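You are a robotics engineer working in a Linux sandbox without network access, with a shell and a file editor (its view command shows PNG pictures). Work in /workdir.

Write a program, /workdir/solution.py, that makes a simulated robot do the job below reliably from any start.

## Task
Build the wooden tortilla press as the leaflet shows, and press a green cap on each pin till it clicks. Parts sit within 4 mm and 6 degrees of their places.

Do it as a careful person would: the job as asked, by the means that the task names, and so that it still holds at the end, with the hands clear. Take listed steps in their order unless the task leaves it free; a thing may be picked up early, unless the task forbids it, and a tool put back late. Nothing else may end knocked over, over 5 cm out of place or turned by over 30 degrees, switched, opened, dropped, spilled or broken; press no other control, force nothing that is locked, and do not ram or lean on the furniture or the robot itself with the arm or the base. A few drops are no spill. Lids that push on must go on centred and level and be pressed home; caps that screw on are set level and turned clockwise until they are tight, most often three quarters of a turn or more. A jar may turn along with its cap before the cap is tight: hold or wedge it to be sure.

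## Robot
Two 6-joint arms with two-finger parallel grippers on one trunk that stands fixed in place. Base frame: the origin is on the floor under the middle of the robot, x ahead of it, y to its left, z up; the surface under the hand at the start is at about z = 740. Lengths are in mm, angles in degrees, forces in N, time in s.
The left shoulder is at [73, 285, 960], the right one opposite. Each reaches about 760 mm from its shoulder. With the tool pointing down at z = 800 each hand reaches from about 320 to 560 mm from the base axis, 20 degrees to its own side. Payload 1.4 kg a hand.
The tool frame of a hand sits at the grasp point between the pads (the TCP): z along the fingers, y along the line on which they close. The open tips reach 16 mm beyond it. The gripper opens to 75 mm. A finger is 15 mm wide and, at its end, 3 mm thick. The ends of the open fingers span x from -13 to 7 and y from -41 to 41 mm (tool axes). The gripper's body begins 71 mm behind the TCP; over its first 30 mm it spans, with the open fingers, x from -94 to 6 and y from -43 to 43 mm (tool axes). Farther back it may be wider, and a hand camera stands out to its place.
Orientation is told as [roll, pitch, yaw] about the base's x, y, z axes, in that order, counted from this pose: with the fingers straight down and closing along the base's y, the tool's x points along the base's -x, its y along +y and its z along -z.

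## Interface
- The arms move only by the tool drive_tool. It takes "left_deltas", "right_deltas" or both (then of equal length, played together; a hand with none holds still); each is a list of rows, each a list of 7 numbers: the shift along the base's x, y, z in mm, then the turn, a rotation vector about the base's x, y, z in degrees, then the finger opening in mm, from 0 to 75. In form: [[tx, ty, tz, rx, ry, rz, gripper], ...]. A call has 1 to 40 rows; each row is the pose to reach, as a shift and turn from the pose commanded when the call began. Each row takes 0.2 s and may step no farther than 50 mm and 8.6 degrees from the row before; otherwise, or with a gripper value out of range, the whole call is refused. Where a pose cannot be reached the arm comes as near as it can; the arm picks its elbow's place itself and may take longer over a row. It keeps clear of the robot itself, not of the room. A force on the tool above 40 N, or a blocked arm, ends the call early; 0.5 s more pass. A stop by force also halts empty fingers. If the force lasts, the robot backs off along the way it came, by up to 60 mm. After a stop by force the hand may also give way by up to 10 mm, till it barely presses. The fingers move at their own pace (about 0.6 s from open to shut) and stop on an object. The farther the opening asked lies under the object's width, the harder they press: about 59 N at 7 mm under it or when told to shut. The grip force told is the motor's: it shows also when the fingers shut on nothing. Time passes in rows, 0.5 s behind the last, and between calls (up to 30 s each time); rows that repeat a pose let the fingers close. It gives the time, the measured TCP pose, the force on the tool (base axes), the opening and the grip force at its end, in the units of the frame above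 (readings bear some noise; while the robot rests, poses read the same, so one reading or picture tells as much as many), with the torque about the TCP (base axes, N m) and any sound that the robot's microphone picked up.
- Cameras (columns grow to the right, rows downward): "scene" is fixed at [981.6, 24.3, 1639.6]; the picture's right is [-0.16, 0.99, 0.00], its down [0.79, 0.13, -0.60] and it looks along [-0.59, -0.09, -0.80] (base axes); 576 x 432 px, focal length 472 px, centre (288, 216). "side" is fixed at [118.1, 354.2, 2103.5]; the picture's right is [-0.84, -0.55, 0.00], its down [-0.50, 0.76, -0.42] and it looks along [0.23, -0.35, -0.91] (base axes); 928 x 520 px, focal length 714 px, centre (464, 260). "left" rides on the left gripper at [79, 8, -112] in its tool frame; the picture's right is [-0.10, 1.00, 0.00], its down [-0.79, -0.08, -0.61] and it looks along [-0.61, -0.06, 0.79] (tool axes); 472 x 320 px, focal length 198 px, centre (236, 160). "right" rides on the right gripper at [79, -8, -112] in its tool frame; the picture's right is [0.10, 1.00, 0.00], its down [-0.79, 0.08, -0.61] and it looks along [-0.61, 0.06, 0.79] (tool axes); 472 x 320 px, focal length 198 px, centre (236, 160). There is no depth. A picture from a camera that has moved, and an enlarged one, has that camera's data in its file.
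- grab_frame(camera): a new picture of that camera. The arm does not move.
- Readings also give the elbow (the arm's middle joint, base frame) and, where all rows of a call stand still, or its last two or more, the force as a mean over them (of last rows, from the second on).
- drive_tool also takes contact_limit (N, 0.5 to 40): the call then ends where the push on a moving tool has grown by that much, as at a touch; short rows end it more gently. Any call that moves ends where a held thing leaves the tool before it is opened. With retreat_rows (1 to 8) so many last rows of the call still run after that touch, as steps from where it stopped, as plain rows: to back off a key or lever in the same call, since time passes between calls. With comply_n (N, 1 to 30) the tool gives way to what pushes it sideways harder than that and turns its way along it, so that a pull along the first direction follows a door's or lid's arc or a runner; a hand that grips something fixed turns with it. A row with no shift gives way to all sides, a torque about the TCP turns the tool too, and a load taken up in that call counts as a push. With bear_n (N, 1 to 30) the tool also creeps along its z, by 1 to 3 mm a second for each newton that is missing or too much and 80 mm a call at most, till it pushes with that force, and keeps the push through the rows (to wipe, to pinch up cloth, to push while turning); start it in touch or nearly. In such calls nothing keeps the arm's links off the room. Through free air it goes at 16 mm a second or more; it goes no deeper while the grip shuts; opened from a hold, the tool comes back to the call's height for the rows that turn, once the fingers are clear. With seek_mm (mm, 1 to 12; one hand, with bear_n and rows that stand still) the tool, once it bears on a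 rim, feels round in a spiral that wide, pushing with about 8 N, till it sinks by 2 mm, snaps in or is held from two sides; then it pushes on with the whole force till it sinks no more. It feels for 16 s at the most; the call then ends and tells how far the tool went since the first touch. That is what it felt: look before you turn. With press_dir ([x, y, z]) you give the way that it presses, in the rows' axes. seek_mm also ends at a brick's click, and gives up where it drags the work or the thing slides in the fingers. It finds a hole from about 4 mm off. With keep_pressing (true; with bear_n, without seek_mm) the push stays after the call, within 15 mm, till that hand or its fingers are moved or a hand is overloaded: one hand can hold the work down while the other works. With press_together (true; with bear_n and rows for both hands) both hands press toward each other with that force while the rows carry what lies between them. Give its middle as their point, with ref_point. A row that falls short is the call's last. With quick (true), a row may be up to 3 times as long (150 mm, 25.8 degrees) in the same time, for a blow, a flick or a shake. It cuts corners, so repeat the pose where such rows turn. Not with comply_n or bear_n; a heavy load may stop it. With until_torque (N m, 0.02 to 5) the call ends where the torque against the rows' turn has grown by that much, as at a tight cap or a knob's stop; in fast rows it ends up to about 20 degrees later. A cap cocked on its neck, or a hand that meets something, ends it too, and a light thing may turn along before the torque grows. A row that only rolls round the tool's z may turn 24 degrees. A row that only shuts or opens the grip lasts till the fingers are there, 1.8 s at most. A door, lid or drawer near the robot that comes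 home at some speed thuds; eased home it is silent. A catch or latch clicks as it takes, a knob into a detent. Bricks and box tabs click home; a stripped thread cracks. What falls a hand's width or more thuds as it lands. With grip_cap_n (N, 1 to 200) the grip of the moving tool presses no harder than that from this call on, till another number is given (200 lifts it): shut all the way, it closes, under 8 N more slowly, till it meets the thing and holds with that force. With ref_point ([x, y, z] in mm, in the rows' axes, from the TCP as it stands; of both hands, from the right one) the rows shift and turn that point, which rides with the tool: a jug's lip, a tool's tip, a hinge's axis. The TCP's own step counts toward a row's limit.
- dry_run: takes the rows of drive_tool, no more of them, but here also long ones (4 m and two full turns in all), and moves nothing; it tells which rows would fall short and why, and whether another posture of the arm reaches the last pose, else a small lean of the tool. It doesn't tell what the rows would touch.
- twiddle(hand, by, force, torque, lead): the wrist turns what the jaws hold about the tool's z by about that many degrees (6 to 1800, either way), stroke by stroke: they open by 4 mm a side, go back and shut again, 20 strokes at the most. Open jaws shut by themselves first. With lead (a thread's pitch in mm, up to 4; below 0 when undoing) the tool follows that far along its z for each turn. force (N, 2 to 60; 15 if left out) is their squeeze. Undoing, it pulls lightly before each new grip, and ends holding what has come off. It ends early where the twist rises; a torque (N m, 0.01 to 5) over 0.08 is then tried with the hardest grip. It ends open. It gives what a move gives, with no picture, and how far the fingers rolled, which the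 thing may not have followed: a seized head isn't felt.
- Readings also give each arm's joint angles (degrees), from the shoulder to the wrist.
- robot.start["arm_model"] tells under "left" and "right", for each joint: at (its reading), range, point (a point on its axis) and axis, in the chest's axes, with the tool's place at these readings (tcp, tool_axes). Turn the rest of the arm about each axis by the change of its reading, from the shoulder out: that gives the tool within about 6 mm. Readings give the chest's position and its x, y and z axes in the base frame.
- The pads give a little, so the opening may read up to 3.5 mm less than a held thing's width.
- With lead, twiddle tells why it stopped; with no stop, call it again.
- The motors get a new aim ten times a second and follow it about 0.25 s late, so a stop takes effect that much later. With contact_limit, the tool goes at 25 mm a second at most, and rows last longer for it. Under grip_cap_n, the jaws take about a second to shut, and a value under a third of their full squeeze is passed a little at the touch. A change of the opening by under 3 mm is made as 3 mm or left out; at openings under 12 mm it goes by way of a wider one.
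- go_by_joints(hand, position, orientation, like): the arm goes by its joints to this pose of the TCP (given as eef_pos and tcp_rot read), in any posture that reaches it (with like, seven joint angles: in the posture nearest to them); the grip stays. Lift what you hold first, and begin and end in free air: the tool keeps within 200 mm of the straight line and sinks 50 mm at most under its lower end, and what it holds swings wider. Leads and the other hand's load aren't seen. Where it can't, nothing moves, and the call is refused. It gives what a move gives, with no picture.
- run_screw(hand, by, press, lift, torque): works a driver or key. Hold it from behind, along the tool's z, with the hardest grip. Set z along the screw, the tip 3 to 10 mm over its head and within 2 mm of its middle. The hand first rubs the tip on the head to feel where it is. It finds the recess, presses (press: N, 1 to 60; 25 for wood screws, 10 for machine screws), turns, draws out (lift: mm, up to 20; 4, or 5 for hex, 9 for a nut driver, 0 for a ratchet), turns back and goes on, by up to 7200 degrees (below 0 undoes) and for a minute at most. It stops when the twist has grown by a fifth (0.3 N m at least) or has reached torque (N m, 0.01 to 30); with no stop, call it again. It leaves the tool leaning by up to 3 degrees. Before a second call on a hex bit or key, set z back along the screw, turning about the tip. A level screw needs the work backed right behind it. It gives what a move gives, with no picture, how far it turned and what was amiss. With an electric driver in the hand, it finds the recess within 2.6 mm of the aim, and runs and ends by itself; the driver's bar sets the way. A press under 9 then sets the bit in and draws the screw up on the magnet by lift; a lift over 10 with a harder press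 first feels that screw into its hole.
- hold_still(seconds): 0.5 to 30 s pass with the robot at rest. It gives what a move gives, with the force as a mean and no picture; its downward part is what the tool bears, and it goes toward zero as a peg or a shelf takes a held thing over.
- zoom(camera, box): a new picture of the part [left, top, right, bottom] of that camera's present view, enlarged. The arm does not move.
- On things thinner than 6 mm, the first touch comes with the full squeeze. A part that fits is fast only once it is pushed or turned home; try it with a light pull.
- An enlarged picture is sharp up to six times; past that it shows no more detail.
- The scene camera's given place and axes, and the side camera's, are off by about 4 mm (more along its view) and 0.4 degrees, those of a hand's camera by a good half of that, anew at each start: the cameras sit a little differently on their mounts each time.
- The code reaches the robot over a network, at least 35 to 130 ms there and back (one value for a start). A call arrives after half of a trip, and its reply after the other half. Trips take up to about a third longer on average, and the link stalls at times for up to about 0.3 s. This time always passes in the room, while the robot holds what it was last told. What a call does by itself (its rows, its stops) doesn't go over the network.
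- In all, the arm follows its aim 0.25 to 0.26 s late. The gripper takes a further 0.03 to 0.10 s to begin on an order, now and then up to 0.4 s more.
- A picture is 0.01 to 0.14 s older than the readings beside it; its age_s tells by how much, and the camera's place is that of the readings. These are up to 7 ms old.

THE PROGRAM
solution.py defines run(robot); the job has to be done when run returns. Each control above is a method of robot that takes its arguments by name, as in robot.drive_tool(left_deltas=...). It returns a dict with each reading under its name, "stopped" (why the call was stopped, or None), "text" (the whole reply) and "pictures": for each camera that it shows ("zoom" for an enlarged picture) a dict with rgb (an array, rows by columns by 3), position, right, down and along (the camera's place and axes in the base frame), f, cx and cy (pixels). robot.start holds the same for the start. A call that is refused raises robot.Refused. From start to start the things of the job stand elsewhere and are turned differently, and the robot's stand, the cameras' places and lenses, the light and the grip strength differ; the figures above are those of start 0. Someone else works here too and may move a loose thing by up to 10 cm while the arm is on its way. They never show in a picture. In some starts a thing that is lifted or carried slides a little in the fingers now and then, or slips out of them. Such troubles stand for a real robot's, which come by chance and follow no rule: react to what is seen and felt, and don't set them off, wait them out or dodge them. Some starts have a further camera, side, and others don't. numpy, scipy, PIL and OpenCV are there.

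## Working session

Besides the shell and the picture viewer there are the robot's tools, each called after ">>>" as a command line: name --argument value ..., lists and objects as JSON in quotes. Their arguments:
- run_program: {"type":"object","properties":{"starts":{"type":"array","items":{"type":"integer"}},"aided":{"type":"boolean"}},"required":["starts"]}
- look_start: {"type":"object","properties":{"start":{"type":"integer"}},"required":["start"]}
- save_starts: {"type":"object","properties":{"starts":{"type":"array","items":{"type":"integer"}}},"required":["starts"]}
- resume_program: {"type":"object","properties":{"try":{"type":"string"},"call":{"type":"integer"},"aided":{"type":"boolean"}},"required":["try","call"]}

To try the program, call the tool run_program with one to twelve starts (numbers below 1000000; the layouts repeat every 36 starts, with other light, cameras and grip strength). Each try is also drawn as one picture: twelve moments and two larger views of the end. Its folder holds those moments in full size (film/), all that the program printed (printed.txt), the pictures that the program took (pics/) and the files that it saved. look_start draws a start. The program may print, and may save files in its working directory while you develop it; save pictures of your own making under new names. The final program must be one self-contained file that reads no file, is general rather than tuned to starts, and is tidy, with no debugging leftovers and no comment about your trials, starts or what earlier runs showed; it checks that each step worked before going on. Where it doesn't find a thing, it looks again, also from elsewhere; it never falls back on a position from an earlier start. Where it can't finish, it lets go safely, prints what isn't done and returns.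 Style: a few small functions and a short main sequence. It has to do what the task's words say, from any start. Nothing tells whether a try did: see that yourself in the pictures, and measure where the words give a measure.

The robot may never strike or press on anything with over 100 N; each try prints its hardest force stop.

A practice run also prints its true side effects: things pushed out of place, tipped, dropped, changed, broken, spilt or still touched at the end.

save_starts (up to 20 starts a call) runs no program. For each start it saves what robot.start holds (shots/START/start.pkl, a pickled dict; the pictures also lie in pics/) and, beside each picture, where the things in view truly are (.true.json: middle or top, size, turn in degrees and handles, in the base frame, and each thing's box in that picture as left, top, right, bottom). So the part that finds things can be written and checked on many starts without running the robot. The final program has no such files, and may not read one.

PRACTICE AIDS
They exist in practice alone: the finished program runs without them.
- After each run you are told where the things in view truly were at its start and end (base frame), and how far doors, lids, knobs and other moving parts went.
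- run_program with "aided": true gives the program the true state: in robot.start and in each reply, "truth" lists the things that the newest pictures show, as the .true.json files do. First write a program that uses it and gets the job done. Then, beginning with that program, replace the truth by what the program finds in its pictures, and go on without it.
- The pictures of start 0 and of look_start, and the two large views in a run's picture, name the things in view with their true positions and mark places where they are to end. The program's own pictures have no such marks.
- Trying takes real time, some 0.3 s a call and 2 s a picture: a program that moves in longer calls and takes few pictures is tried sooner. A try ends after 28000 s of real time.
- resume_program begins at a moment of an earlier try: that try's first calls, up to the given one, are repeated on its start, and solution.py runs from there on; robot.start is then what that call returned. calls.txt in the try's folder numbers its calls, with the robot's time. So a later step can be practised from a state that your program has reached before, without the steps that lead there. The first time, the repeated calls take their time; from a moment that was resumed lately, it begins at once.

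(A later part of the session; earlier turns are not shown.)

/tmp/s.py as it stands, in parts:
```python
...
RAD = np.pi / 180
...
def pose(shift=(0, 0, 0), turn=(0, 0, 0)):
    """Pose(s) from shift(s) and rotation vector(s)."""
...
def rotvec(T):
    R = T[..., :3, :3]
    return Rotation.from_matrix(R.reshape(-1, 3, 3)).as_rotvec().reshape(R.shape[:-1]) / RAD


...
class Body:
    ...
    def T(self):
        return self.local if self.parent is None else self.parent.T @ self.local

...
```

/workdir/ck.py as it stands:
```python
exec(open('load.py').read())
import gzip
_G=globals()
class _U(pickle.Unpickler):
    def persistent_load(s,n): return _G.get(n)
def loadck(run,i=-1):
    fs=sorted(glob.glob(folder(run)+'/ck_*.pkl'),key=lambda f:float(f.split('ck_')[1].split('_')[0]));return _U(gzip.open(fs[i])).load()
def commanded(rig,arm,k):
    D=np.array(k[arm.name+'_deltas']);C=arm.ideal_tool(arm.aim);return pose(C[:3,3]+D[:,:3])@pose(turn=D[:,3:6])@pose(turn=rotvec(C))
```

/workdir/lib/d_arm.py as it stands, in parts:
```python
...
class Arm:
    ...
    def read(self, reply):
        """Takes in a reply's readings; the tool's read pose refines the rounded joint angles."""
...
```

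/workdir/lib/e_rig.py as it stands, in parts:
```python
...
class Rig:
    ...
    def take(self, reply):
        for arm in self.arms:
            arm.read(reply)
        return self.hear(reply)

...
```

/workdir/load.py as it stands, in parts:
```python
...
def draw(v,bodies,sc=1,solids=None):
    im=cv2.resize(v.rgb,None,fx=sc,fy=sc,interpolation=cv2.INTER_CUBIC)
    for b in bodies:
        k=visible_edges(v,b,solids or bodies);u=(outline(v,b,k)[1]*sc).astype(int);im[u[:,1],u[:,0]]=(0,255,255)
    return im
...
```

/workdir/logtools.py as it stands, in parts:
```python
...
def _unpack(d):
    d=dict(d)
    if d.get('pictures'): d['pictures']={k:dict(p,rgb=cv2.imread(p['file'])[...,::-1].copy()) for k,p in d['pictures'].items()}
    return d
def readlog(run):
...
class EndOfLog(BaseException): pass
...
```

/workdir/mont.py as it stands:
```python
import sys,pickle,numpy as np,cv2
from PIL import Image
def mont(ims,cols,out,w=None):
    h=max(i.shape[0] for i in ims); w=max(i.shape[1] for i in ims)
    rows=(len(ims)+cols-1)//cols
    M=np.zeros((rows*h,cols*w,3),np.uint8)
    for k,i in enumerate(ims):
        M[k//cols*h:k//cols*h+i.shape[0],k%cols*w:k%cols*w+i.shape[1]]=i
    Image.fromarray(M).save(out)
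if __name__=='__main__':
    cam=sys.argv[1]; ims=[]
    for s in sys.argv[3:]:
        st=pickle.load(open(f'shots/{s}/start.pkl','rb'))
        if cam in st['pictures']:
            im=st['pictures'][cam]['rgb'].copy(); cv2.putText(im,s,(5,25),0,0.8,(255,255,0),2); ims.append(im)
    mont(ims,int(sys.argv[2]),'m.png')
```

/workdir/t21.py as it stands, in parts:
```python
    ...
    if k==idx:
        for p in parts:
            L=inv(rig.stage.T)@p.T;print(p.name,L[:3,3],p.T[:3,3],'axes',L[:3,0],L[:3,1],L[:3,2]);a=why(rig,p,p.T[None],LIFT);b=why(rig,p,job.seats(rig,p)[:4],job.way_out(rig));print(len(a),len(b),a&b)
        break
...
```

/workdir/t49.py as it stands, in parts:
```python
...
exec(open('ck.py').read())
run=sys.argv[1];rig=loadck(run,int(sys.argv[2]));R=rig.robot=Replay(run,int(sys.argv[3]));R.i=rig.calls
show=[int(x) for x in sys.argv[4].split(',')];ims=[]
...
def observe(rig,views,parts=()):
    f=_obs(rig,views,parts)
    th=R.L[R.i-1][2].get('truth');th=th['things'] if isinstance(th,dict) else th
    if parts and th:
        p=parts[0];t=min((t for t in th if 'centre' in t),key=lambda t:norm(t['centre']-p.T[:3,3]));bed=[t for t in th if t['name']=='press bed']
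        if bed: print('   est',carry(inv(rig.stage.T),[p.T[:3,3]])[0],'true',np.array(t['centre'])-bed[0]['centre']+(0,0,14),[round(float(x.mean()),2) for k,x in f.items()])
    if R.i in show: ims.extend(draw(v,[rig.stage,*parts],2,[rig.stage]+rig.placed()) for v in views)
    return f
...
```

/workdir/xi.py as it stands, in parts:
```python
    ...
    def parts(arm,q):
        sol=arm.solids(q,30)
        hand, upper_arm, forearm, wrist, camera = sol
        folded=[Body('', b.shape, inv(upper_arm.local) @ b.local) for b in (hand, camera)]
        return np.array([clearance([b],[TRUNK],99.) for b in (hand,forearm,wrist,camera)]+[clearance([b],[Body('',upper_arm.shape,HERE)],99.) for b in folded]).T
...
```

View /workdir/m.png

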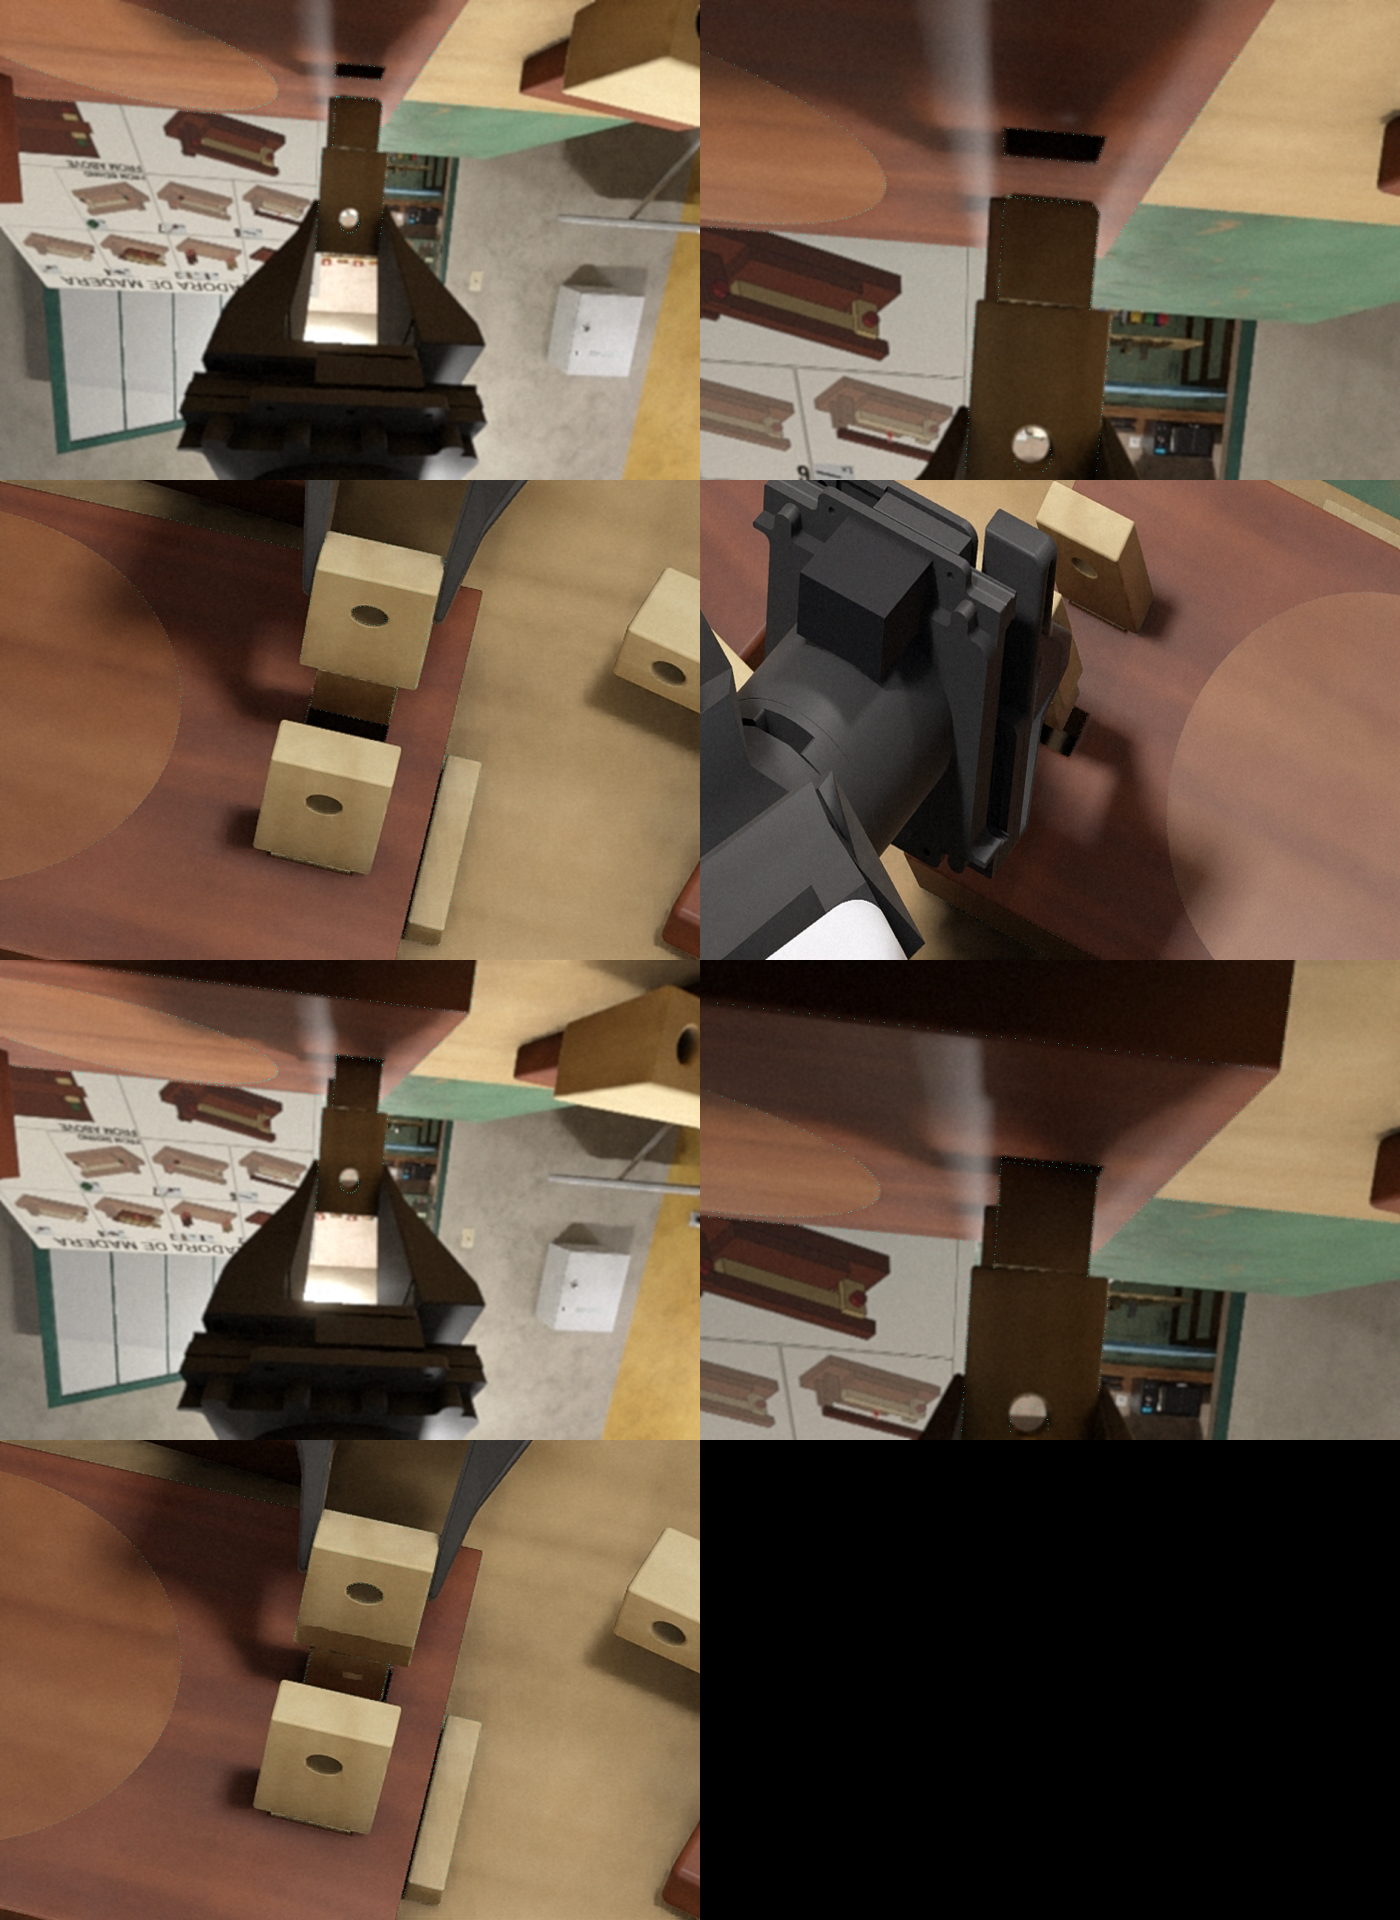

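```bash
cd /workdir && python3 - <<'E'
from logtools import readlog
S,L=readlog('031_start19');last=None
for i in list(range(815,1002)):
    r=L[i-1][2]
    if isinstance(r,str) or not r.get('truth'): continue
    th=r['truth'];th=th['things'] if isinstance(th,dict) else th
    s=' | '.join(f"{t['name'][-5:]} {t['centre']} y{t['yaw']} t{t['tilt']}" for t in th if ('cap' in t['name'] or 'pin' in t['name']) and t['centre'][1]<0)
    if s!=last and s: print(i,s)
    last=s or last
E
```

```text
815 e pin [491.0, -57.0, 838.0] y-90.0 t90 | n cap [558.0, -59.0, 837.0] y-90.0 t89
816 e pin [491.0, -57.0, 838.0] y-90.0 t90 | n cap [557.0, -58.0, 837.0] y-90.0 t89
822 e pin [491.0, -57.0, 838.0] y-90.0 t90 | n cap [557.0, -57.0, 837.0] y-90.0 t89
823 e pin [491.0, -57.0, 838.0] y-90.0 t90 | n cap [557.0, -57.0, 838.0] y-90.0 t89
827 e pin [491.0, -57.0, 838.0] y-93.0 t89 | n cap [557.0, -57.0, 838.0] y-90.0 t89
828 e pin [493.0, -57.0, 838.0] y-93.0 t89 | n cap [557.0, -57.0, 838.0] y-90.0 t89
833 e pin [493.0, -58.0, 838.0] y-93.0 t89 | n cap [548.0, -58.0, 835.0] y-90.0 t90
834 e pin [493.0, -58.0, 838.0] y-93.0 t89 | n cap [549.0, -58.0, 835.0] y-90.0 t90
838 e pin [493.0, -58.0, 838.0] y-93.0 t89 | n cap [548.0, -56.0, 838.0] y-90.0 t90
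839 e pin [493.0, -58.0, 838.0] y-93.0 t89 | n cap [550.0, -55.0, 840.0] y-88.0 t89
840 e pin [493.0, -58.0, 838.0] y-93.0 t89 | n cap [548.0, -55.0, 839.0] y-89.0 t89
843 e pin [493.0, -58.0, 838.0] y-93.0 t89 | n cap [548.0, -55.0, 839.0] y-90.0 t90
845 e pin [493.0, -58.0, 838.0] y-93.0 t89 | n cap [546.0, -56.0, 838.0] y-89.0 t89
846 e pin [493.0, -58.0, 838.0] y-93.0 t89 | n cap [548.0, -57.0, 838.0] y-90.0 t90
847 e pin [493.0, -58.0, 838.0] y-93.0 t89 | n cap [548.0, -57.0, 838.0] y-91.0 t90
851 e pin [493.0, -58.0, 838.0] y-93.0 t89 | n cap [546.0, -57.0, 838.0] y-89.0 t90
852 e pin [493.0, -59.0, 838.0] y-93.0 t89 | n cap [546.0, -57.0, 838.0] y-88.0 t89
853 e pin [493.0, -59.0, 838.0] y-93.0 t89 | n cap [549.0, -57.0, 838.0] y-89.0 t89
858 e pin [493.0, -59.0, 838.0] y-93.0 t89 | n cap [546.0, -57.0, 837.0] y-89.0 t89
859 e pin [493.0, -59.0, 838.0] y-93.0 t89 | n cap [546.0, -58.0, 837.0] y-88.0 t89
860 e pin [493.0, -59.0, 839.0] y-93.0 t89 | n cap [548.0, -57.0, 839.0] y-89.0 t89
863 e pin [493.0, -59.0, 839.0] y-92.0 t89 | n cap [548.0, -57.0, 839.0] y-89.0 t89
865 e pin [493.0, -59.0, 839.0] y-92.0 t89 | n cap [549.0, -57.0, 838.0] y-89.0 t89
866 e pin [493.0, -59.0, 839.0] y-92.0 t89 | n cap [547.0, -58.0, 837.0] y-89.0 t89
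867 e pin [493.0, -59.0, 839.0] y-92.0 t89 | n cap [546.0, -58.0, 837.0] y-88.0 t89
868 e pin [493.0, -59.0, 839.0] y-92.0 t89 | n cap [549.0, -57.0, 839.0] y-89.0 t89
873 e pin [493.0, -59.0, 839.0] y-92.0 t89 | n cap [548.0, -57.0, 839.0] y-89.0 t89
874 e pin [493.0, -59.0, 839.0] y-92.0 t89 | n cap [547.0, -57.0, 839.0] y-91.0 t90
875 e pin [493.0, -59.0, 839.0] y-92.0 t89 | n cap [548.0, -57.0, 840.0] y-90.0 t90
876 e pin [493.0, -59.0, 839.0] y-92.0 t89 | n cap [547.0, -57.0, 838.0] y-90.0 t90
877 e pin [493.0, -59.0, 839.0] y-92.0 t89 | n cap [546.0, -59.0, 839.0] y-88.0 t89
878 e pin [493.0, -59.0, 839.0] y-92.0 t89 | n cap [549.0, -60.0, 839.0] y-89.0 t89
879 e pin [493.0, -59.0, 839.0] y-92.0 t89 | n cap [549.0, -60.0, 838.0] y-90.0 t89
881 e pin [493.0, -59.0, 839.0] y-92.0 t89 | n cap [549.0, -60.0, 839.0] y-90.0 t89
883 e pin [493.0, -59.0, 839.0] y-92.0 t89 | n cap [550.0, -57.0, 840.0] y-89.0 t89
884 e pin [493.0, -59.0, 839.0] y-92.0 t89 | n cap [547.0, -57.0, 839.0] y-89.0 t89
885 e pin [493.0, -59.0, 839.0] y-92.0 t89 | n cap [547.0, -57.0, 839.0] y-88.0 t89
886 e pin [493.0, -59.0, 839.0] y-92.0 t89 | n cap [549.0, -58.0, 837.0] y-90.0 t89
891 e pin [493.0, -59.0, 839.0] y-92.0 t89 | n cap [548.0, -56.0, 841.0] y-90.0 t90
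892 e pin [493.0, -59.0, 839.0] y-92.0 t89 | n cap [549.0, -55.0, 844.0] y-88.0 t89
893 e pin [493.0, -59.0, 839.0] y-92.0 t89 | n cap [547.0, -57.0, 843.0] y-90.0 t90
894 e pin [493.0, -59.0, 839.0] y-92.0 t89 | n cap [549.0, -57.0, 844.0] y-88.0 t89
895 e pin [493.0, -59.0, 839.0] y-92.0 t89 | n cap [550.0, -57.0, 843.0] y-88.0 t89
896 e pin [493.0, -59.0, 839.0] y-92.0 t89 | n cap [550.0, -57.0, 843.0] y-90.0 t90
897 e pin [493.0, -59.0, 839.0] y-92.0 t89 | n cap [548.0, -57.0, 842.0] y-91.0 t90
898 e pin [493.0, -60.0, 839.0] y-92.0 t89 | n cap [547.0, -58.0, 842.0] y-87.0 t89
899 e pin [493.0, -60.0, 839.0] y-92.0 t89 | n cap [550.0, -58.0, 844.0] y-88.0 t89
904 e pin [493.0, -60.0, 839.0] y-92.0 t89 | n cap [547.0, -58.0, 839.0] y-92.0 t90
905 e pin [493.0, -60.0, 839.0] y-92.0 t89 | n cap [550.0, -57.0, 840.0] y-90.0 t89
906 e pin [493.0, -60.0, 839.0] y-92.0 t89 | n cap [547.0, -58.0, 839.0] y-89.0 t89
908 e pin [493.0, -60.0, 839.0] y-92.0 t89 | n cap [550.0, -56.0, 839.0] y-89.0 t89
914 e pin [493.0, -60.0, 839.0] y-92.0 t89 | n cap [549.0, -57.0, 839.0] y-90.0 t89
915 e pin [493.0, -60.0, 839.0] y-92.0 t89 | n cap [547.0, -57.0, 838.0] y-89.0 t89
916 e pin [493.0, -60.0, 839.0] y-92.0 t89 | n cap [547.0, -58.0, 839.0] y-86.0 t88
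917 e pin [493.0, -60.0, 839.0] y-92.0 t89 | n cap [549.0, -58.0, 840.0] y-89.0 t89
919 e pin [493.0, -60.0, 839.0] y-92.0 t89 | n cap [550.0, -58.0, 840.0] y-89.0 t89
923 e pin [493.0, -60.0, 839.0] y-92.0 t89 | n cap [548.0, -57.0, 840.0] y-89.0 t89
924 e pin [493.0, -60.0, 839.0] y-92.0 t89 | n cap [546.0, -58.0, 839.0] y-88.0 t88
925 e pin [491.0, -61.0, 839.0] y-91.0 t88 | n cap [545.0, -58.0, 840.0] y-87.0 t87
926 e pin [492.0, -60.0, 839.0] y-91.0 t88 | n cap [546.0, -57.0, 841.0] y-88.0 t89
931 e pin [493.0, -60.0, 839.0] y-91.0 t88 | n cap [546.0, -59.0, 838.0] y-89.0 t89
933 e pin [492.0, -61.0, 839.0] y-91.0 t88 | n cap [546.0, -60.0, 839.0] y-87.0 t88
934 e pin [492.0, -61.0, 839.0] y-91.0 t88 | n cap [545.0, -60.0, 839.0] y-87.0 t87
935 e pin [492.0, -60.0, 839.0] y-91.0 t88 | n cap [548.0, -58.0, 838.0] y-89.0 t89
938 e pin [492.0, -60.0, 839.0] y-91.0 t88 | n cap [548.0, -58.0, 838.0] y-90.0 t90
940 e pin [493.0, -60.0, 839.0] y-91.0 t88 | n cap [547.0, -57.0, 839.0] y-90.0 t90
941 e pin [493.0, -60.0, 839.0] y-91.0 t88 | n cap [546.0, -57.0, 839.0] y-90.0 t90
943 e pin [492.0, -61.0, 839.0] y-91.0 t88 | n cap [546.0, -58.0, 839.0] y-87.0 t88
944 e pin [491.0, -61.0, 839.0] y-91.0 t88 | n cap [545.0, -59.0, 840.0] y-87.0 t87
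945 e pin [491.0, -61.0, 839.0] y-91.0 t87 | n cap [545.0, -59.0, 840.0] y-87.0 t88
946 e pin [484.0, -58.0, 838.0] y-88.0 t91 | n cap [528.0, -56.0, 837.0] y-93.0 t91
947 e pin [484.0, -58.0, 838.0] y-88.0 t90 | n cap [528.0, -56.0, 838.0] y-93.0 t91
948 e pin [487.0, -58.0, 838.0] y-88.0 t90 | n cap [561.0, -54.0, 837.0] y-92.0 t91
949 e pin [487.0, -58.0, 838.0] y-88.0 t90 | n cap [560.0, -54.0, 837.0] y-93.0 t92
953 e pin [487.0, -58.0, 838.0] y-88.0 t90 | n cap [559.0, -58.0, 835.0] y-91.0 t90
954 e pin [487.0, -58.0, 838.0] y-88.0 t90 | n cap [560.0, -58.0, 835.0] y-90.0 t90
959 e pin [487.0, -58.0, 838.0] y-88.0 t90 | n cap [560.0, -59.0, 835.0] y-90.0 t90
961 e pin [487.0, -58.0, 838.0] y-88.0 t90 | n cap [560.0, -59.0, 836.0] y-90.0 t90
964 e pin [489.0, -58.0, 838.0] y-88.0 t90 | n cap [560.0, -59.0, 836.0] y-90.0 t90
967 e pin [490.0, -58.0, 838.0] y-88.0 t90 | n cap [560.0, -59.0, 836.0] y-90.0 t90
969 e pin [490.0, -58.0, 838.0] y-88.0 t90 | n cap [552.0, -59.0, 832.0] y-91.0 t90
970 e pin [490.0, -58.0, 838.0] y-88.0 t90 | n cap [552.0, -59.0, 832.0] y-90.0 t90
974 e pin [490.0, -58.0, 838.0] y-88.0 t90 | n cap [551.0, -57.0, 836.0] y-90.0 t90
975 e pin [490.0, -58.0, 838.0] y-88.0 t90 | n cap [552.0, -56.0, 838.0] y-89.0 t89
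976 e pin [490.0, -58.0, 838.0] y-88.0 t90 | n cap [551.0, -57.0, 838.0] y-89.0 t90
977 e pin [490.0, -58.0, 838.0] y-88.0 t90 | n cap [551.0, -57.0, 838.0] y-89.0 t89
978 e pin [490.0, -58.0, 838.0] y-88.0 t90 | n cap [551.0, -56.0, 838.0] y-90.0 t90
979 e pin [491.0, -58.0, 838.0] y-88.0 t90 | n cap [551.0, -56.0, 838.0] y-90.0 t90
980 e pin [491.0, -58.0, 838.0] y-88.0 t89 | n cap [551.0, -56.0, 838.0] y-90.0 t90
981 e pin [491.0, -58.0, 838.0] y-88.0 t89 | n cap [546.0, -57.0, 837.0] y-89.0 t90
982 e pin [491.0, -58.0, 838.0] y-88.0 t89 | n cap [541.0, -57.0, 838.0] y-89.0 t89
983 e pin [491.0, -58.0, 838.0] y-89.0 t89 | n cap [536.0, -58.0, 838.0] y-89.0 t89
984 e pin [491.0, -58.0, 838.0] y-89.0 t90 | n cap [534.0, -57.0, 838.0] y-90.0 t90
987 e pin [491.0, -58.0, 838.0] y-89.0 t90 | n cap [534.0, -57.0, 838.0] y-89.0 t89
989 e pin [491.0, -58.0, 838.0] y-89.0 t90 | n cap [534.0, -57.0, 838.0] y-89.0 t90
990 e pin [491.0, -58.0, 838.0] y-89.0 t90 | n cap [533.0, -57.0, 838.0] y-89.0 t89
993 e pin [491.0, -58.0, 838.0] y-89.0 t90 | n cap [533.0, -57.0, 838.0] y-88.0 t90
996 e pin [491.0, -58.0, 838.0] y-89.0 t90 | n cap [533.0, -57.0, 838.0] y-89.0 t90
```

```bash
cd /workdir && python3 - <<'E'
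s=open('t49.py').read()
s=s.replace("        p=parts[0];t=","      for p in parts:\n        t=").replace("[round(float(x.mean()),2) for k,x in f.items()])","rotvec(p.T@inv(pose(turn=rotvec(p.T)*0)))*0 if 0 else p.T[:3,0]/RAD,t['yaw'],t['tilt'],[(round(float(x.mean()),2),len(x)) for k,x in f.items() if k[1] is p])")
s=s.replace("im[u","im[u")
open('t49.py','w').write(s)
E
sed -i 's/im\[u\[:,1\],u\[:,0\]\]=(0,255,255)/[cv2.circle(im,(int(a),int(b)),1,(0,255,255),-1) for a,b in u]/' load.py; python3 t49.py 031_start19 8 900 832,837 | cut -c1-200
```

```text
802 JOB cap (40.2, -112, 86.3) 0
802 plan cap 6.72 0 [(0, 1, 11), (5, 1, 11)] 2
   est [-156.36 -279.89   10.27] true [-155. -280.   10.] [57.29  0.07 -0.61] -90.0 90 [(0.84, 64), (0.87, 139), (0.86, 79)]
807   confirm cap 0.86 282 [-0.59  0.17  0.26 -0.63  0.91 -0.25] [0.13 0.12 0.15 0.56 0.45 0.32]
810   arrive [-1.02 -0.01  0.81 -0.23 -0.26 -0.25]
811   width 19.6
   est [-155.   -278.18   57.29] true [-155. -279.   58.] [57.28  1.16 -0.43] -89.0 90 [(0.86, 60), (0.88, 112)]
814   confirm cap 0.87 172 [ 1.3   0.65  0.75 -0.23  0.04  0.6 ] [0.32 0.07 0.32 0.63 0.5  0.45]
814 plan cap 6.22 0 [(0, 1, 224), (5, 1, 224)] 2
815 brace left 2.55 [ 0.94 -0.11 -0.32] [ 0.01  0.95 -0.3 ] [ 54.84  37.14 119.52 -42.69 134.69  39.72]
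   est [  -0.86 -111.46   85.77] true [   0. -112.   86.] [57.29 -0.24  0.36] -90.0 90 [(0.88, 23), (0.88, 43), (0.83, 56), (0.88, 106)]
820   confirm pin 0.87 228 [-0.14 -0.1  -0.14 -4.98 -0.05  0.06] [0.07 0.08 0.12 0.69 0.16 0.09]
diverged at 829: grab_frame vs drive_tool
```

View /workdir/m.png

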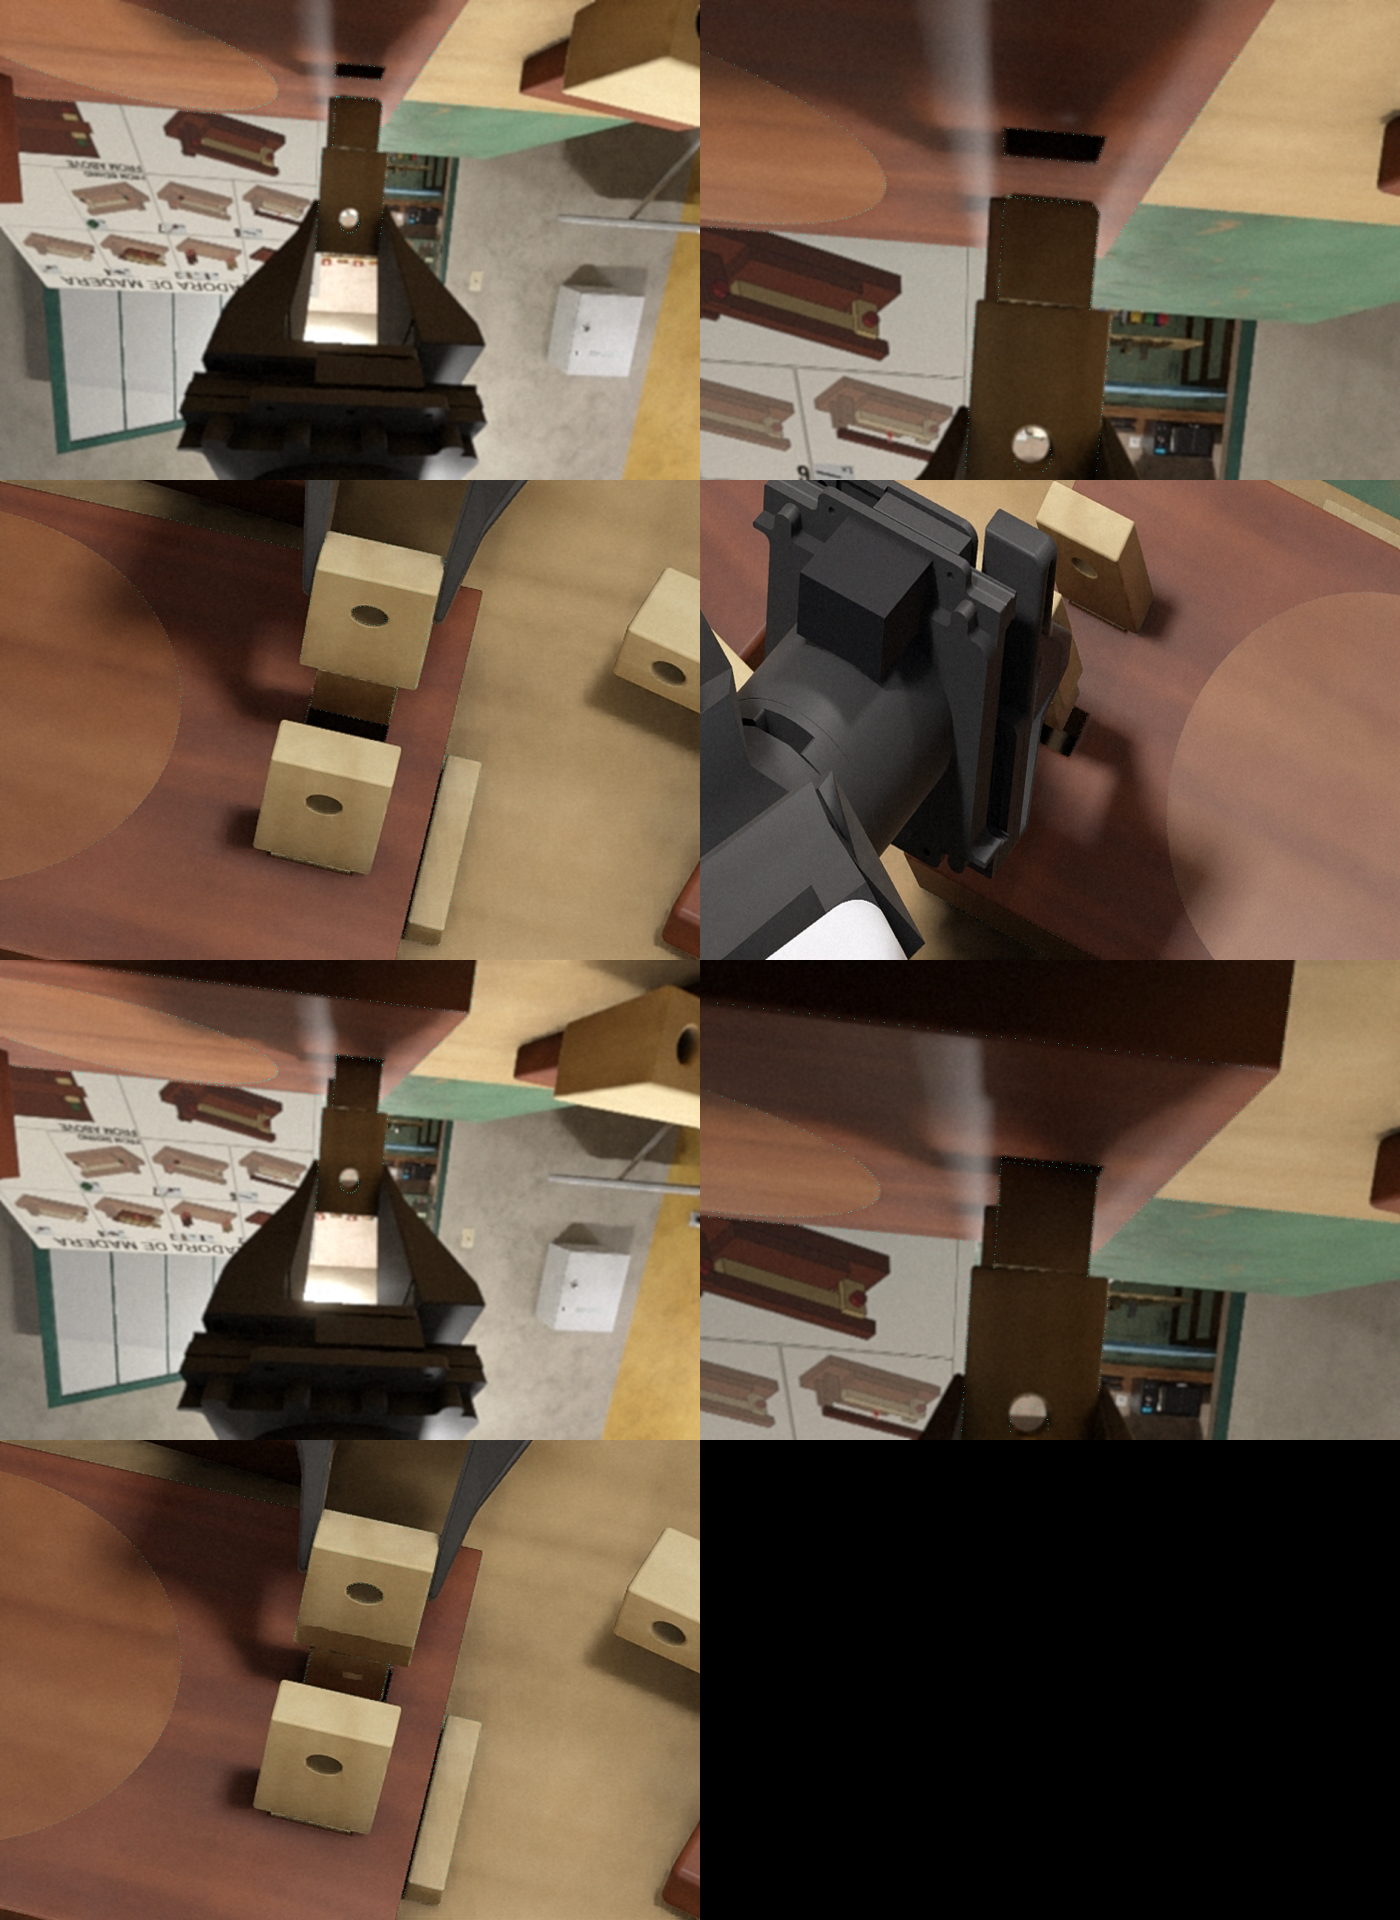

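```bash
cd /workdir && cat >> logtools.py <<'E'
class Loose(Replay):
    """Follows the log's looks, whatever the program does between them."""
    rig=None;last=None
    def drive_tool(s,**k):
        if s.i>=s.upto: raise EndOfLog(s.i)
        if s.L[s.i][0]=='drive_tool': s.last=s.L[s.i][2];s.i+=1
        return dict(s.last,pictures={})
    def grab_frame(s,camera):
        while s.L[s.i][0]!='grab_frame':
            if s.L[s.i][0]=='drive_tool': s.last=s.L[s.i][2];s.rig.take(s.last)
            s.i+=1
        if s.i>=s.upto or s.L[s.i][1]['camera']!=camera: raise EndOfLog(f'diverged {s.i}')
        s.i+=1;return _unpack(s.L[s.i-1][2])
E
sed -i 's/R=rig.robot=Replay(run,int(sys.argv\[3\]));/R=rig.robot=Loose(run,int(sys.argv[3]));R.rig=rig;/' t49.py; rm m.png; python3 t49.py 031_start19 8 900 832,837 | cut -c1-200
```

```text
802 JOB cap (40.2, -112, 86.3) 0
802 plan cap 6.72 0 [(0, 1, 11), (5, 1, 11)] 2
   est [-156.36 -279.89   10.27] true [-155. -280.   10.] [57.29  0.07 -0.61] -90.0 90 [(0.84, 64), (0.87, 139), (0.86, 79)]
807   confirm cap 0.86 282 [-0.59  0.17  0.26 -0.63  0.91 -0.25] [0.13 0.12 0.15 0.56 0.45 0.32]
810   arrive [-1.02 -0.01  0.81 -0.23 -0.26 -0.25]
811   width 19.6
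   est [-155.   -278.18   57.29] true [-155. -279.   58.] [57.28  1.16 -0.43] -89.0 90 [(0.86, 60), (0.88, 112)]
814   confirm cap 0.87 172 [ 1.3   0.65  0.75 -0.23  0.04  0.6 ] [0.32 0.07 0.32 0.63 0.5  0.45]
814 plan cap 6.22 0 [(0, 1, 224), (5, 1, 224)] 2
815 brace left 2.55 [ 0.94 -0.11 -0.32] [ 0.01  0.95 -0.3 ] [ 54.84  37.14 119.52 -42.69 134.69  39.72]
   est [  -0.86 -111.46   85.77] true [   0. -112.   86.] [57.29 -0.24  0.36] -90.0 90 [(0.88, 23), (0.88, 43), (0.83, 56), (0.88, 106)]
820   confirm pin 0.87 228 [-0.14 -0.1  -0.14 -4.98 -0.05  0.06] [0.07 0.08 0.12 0.69 0.16 0.09]
828   width 20.5 [-1.79  0.09  1.65  4.48 10.24 -7.61]
   est [  64.63 -111.87   86.34] true [  66. -112.   86.] [57.29 -0.32  0.16] -90.0 89 [(0.79, 58), (0.82, 88), (0.72, 43), (0.84, 90)]
   est [   0.66 -110.95   86.75] true [   2. -112.   86.] [57.29 -0.66  0.42] -93.0 89 [(0.7, 2), (0.08, 1), (0.72, 37), (0.65, 20)]
832   confirm cap 0.81 279 [-0.78 -0.05  0.67 -0.09 -0.06  0.01] [0.12 0.06 0.13 0.53 0.38 0.36]
   est [  56.44 -112.47   82.76] true [  58. -113.   83.] [57.29 -0.24 -0.35] -90.0 90 [(0.79, 42), (0.82, 63), (0.69, 49), (0.87, 78)]
   est [   0.96 -111.02   86.19] true [   2. -113.   86.] [57.29 -0.34  0.85] -93.0 89 [(0.74, 35), (0.57, 18)]
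837   confirm cap 0.8 232 [ 0.15 -0.02 -0.33 -0.07  0.27  0.  ] [0.13 0.07 0.12 0.44 0.41 0.31]
844   lined up [14.42 -0.26  0.15  1.18  0.29 -0.21] [-0.  0.  0.]
845     step [13.18 -1.7   0.74  1.01  0.56  0.26]
   est [  55.72 -111.74   86.11] true [  57. -112.   86.] [57.29 -0.05 -0.62] -91.0 90 [(0.78, 42), (0.81, 66), (0.72, 56), (0.86, 91)]
   est [   0.97 -111.73   85.95] true [   2. -113.   86.] [57.29 -0.17  0.4 ] -93.0 89 [(0.76, 24), (0.56, 17)]
850   confirm cap 0.8 255 [-0.56 -0.03  0.4  -0.12 -0.04 -0.05] [0.13 0.06 0.12 0.4  0.38 0.29]
850   lined up [13.75  0.04 -0.15 -0.09  0.25 -0.57] [ 0.   -0.17  0.28]
851     step [11.73 -1.6   0.37 -0.2   0.69 -0.02]
852     step [11.6  -1.77  0.64 -0.25  0.78  0.65]
   est [  56.49 -111.81   86.17] true [  58. -112.   86.] [57.29  0.11  0.36] -89.0 89 [(0.66, 42), (0.77, 62), (0.71, 58), (0.87, 89)]
   est [   1.09 -112.16   85.89] true [   2. -114.   86.] [57.29 -0.13  0.29] -93.0 89 [(0.78, 25), (0.61, 17)]
857   confirm cap 0.77 251 [ 0.22  0.07 -0.17  0.   -0.11  0.06] [0.12 0.07 0.12 0.39 0.38 0.29]
860   lined up [14.55 -0.11  0.32 -0.06 -0.01  0.18] [ 0.   -0.31 -0.42]
860     step [14.55 -0.11  0.32 -0.06 -0.01  0.18]
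   est [  56.38 -111.66   86.94] true [  56. -112.   87.] [57.29  0.28  0.42] -89.0 89 [(0.72, 37), (0.78, 62), (0.72, 59), (0.87, 92)]
   est [   1.1  -112.52   85.92] true [   1. -114.   87.] [57.29 -0.03  0.38] -92.0 89 [(0.82, 24), (0.5, 14)]
864   confirm cap 0.79 250 [ 0.19 -0.05 -0.03 -0.01 -0.04  0.19] [0.12 0.07 0.12 0.39 0.38 0.29]
865   lined up [15.21 -0.08  0.12 -0.3  -0.25  0.42] [ 0.   -0.01  0.59]
866     step [11.83 -1.24 -0.29 -0.49  0.45  0.42]
867     step [11.92 -1.31  0.34 -0.49  0.53  0.92]
   est [  57.07 -111.61   87.41] true [  57. -112.   87.] [57.29  0.1   0.55] -89.0 89 [(0.72, 44), (0.81, 61), (0.77, 56), (0.87, 90)]
   est [   1.81 -112.52   86.44] true [   1. -114.   87.] [57.3  -0.01  0.28] -92.0 89 [(0.85, 24), (0.57, 16)]
872   confirm cap 0.81 251 [-0.13  0.03 -0.03  0.01 -0.11  0.01] [0.12 0.07 0.12 0.38 0.38 0.29]
878   lined up [13.08  0.32  0.58  0.15 -0.08  0.39] [ 0.   -1.03  0.6 ]
878     step [13.08  0.32  0.58  0.15 -0.08  0.39]
   est [  57.12 -114.6    86.56] true [  57. -115.   87.] [57.29 -0.12  0.3 ] -90.0 89 [(0.75, 45), (0.82, 71), (0.66, 55), (0.88, 76)]
   est [   2.04 -112.46   86.57] true [   1. -114.   87.] [57.3   0.16 -0.08] -92.0 89 [(0.84, 27), (0.56, 24)]
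882   confirm cap 0.79 247 [ 0.49  0.02 -0.18  0.06 -0.01 -0.03] [0.12 0.06 0.12 0.38 0.4  0.28]
886   lined up [13.86 -0.68 -0.75 -0.14 -0.53  0.08] [ 0.   -0.37 -0.45]
886     step [13.86 -0.68 -0.75 -0.14 -0.53  0.08]
   est [  56.4  -112.4    85.38] true [  57. -113.   85.] [57.3  -0.15  0.13] -90.0 89 [(0.74, 47), (0.78, 67), (0.69, 56), (0.87, 92)]
   est [   2.03 -112.71   86.29] true [   1. -114.   87.] [57.3   0.16 -0.11] -92.0 89 [(0.77, 24), (0.55, 17)]
890   confirm cap 0.79 262 [-0.44 -0.02  0.13 -0.06  0.33  0.01] [0.12 0.06 0.12 0.38 0.39 0.28]
897   lined up [12.27  3.46  1.14  1.2   0.41 -0.85] [ 0.   -2.94  0.53]
898     step [10.61  2.94  1.98 -0.09  0.51  1.12]
900
```

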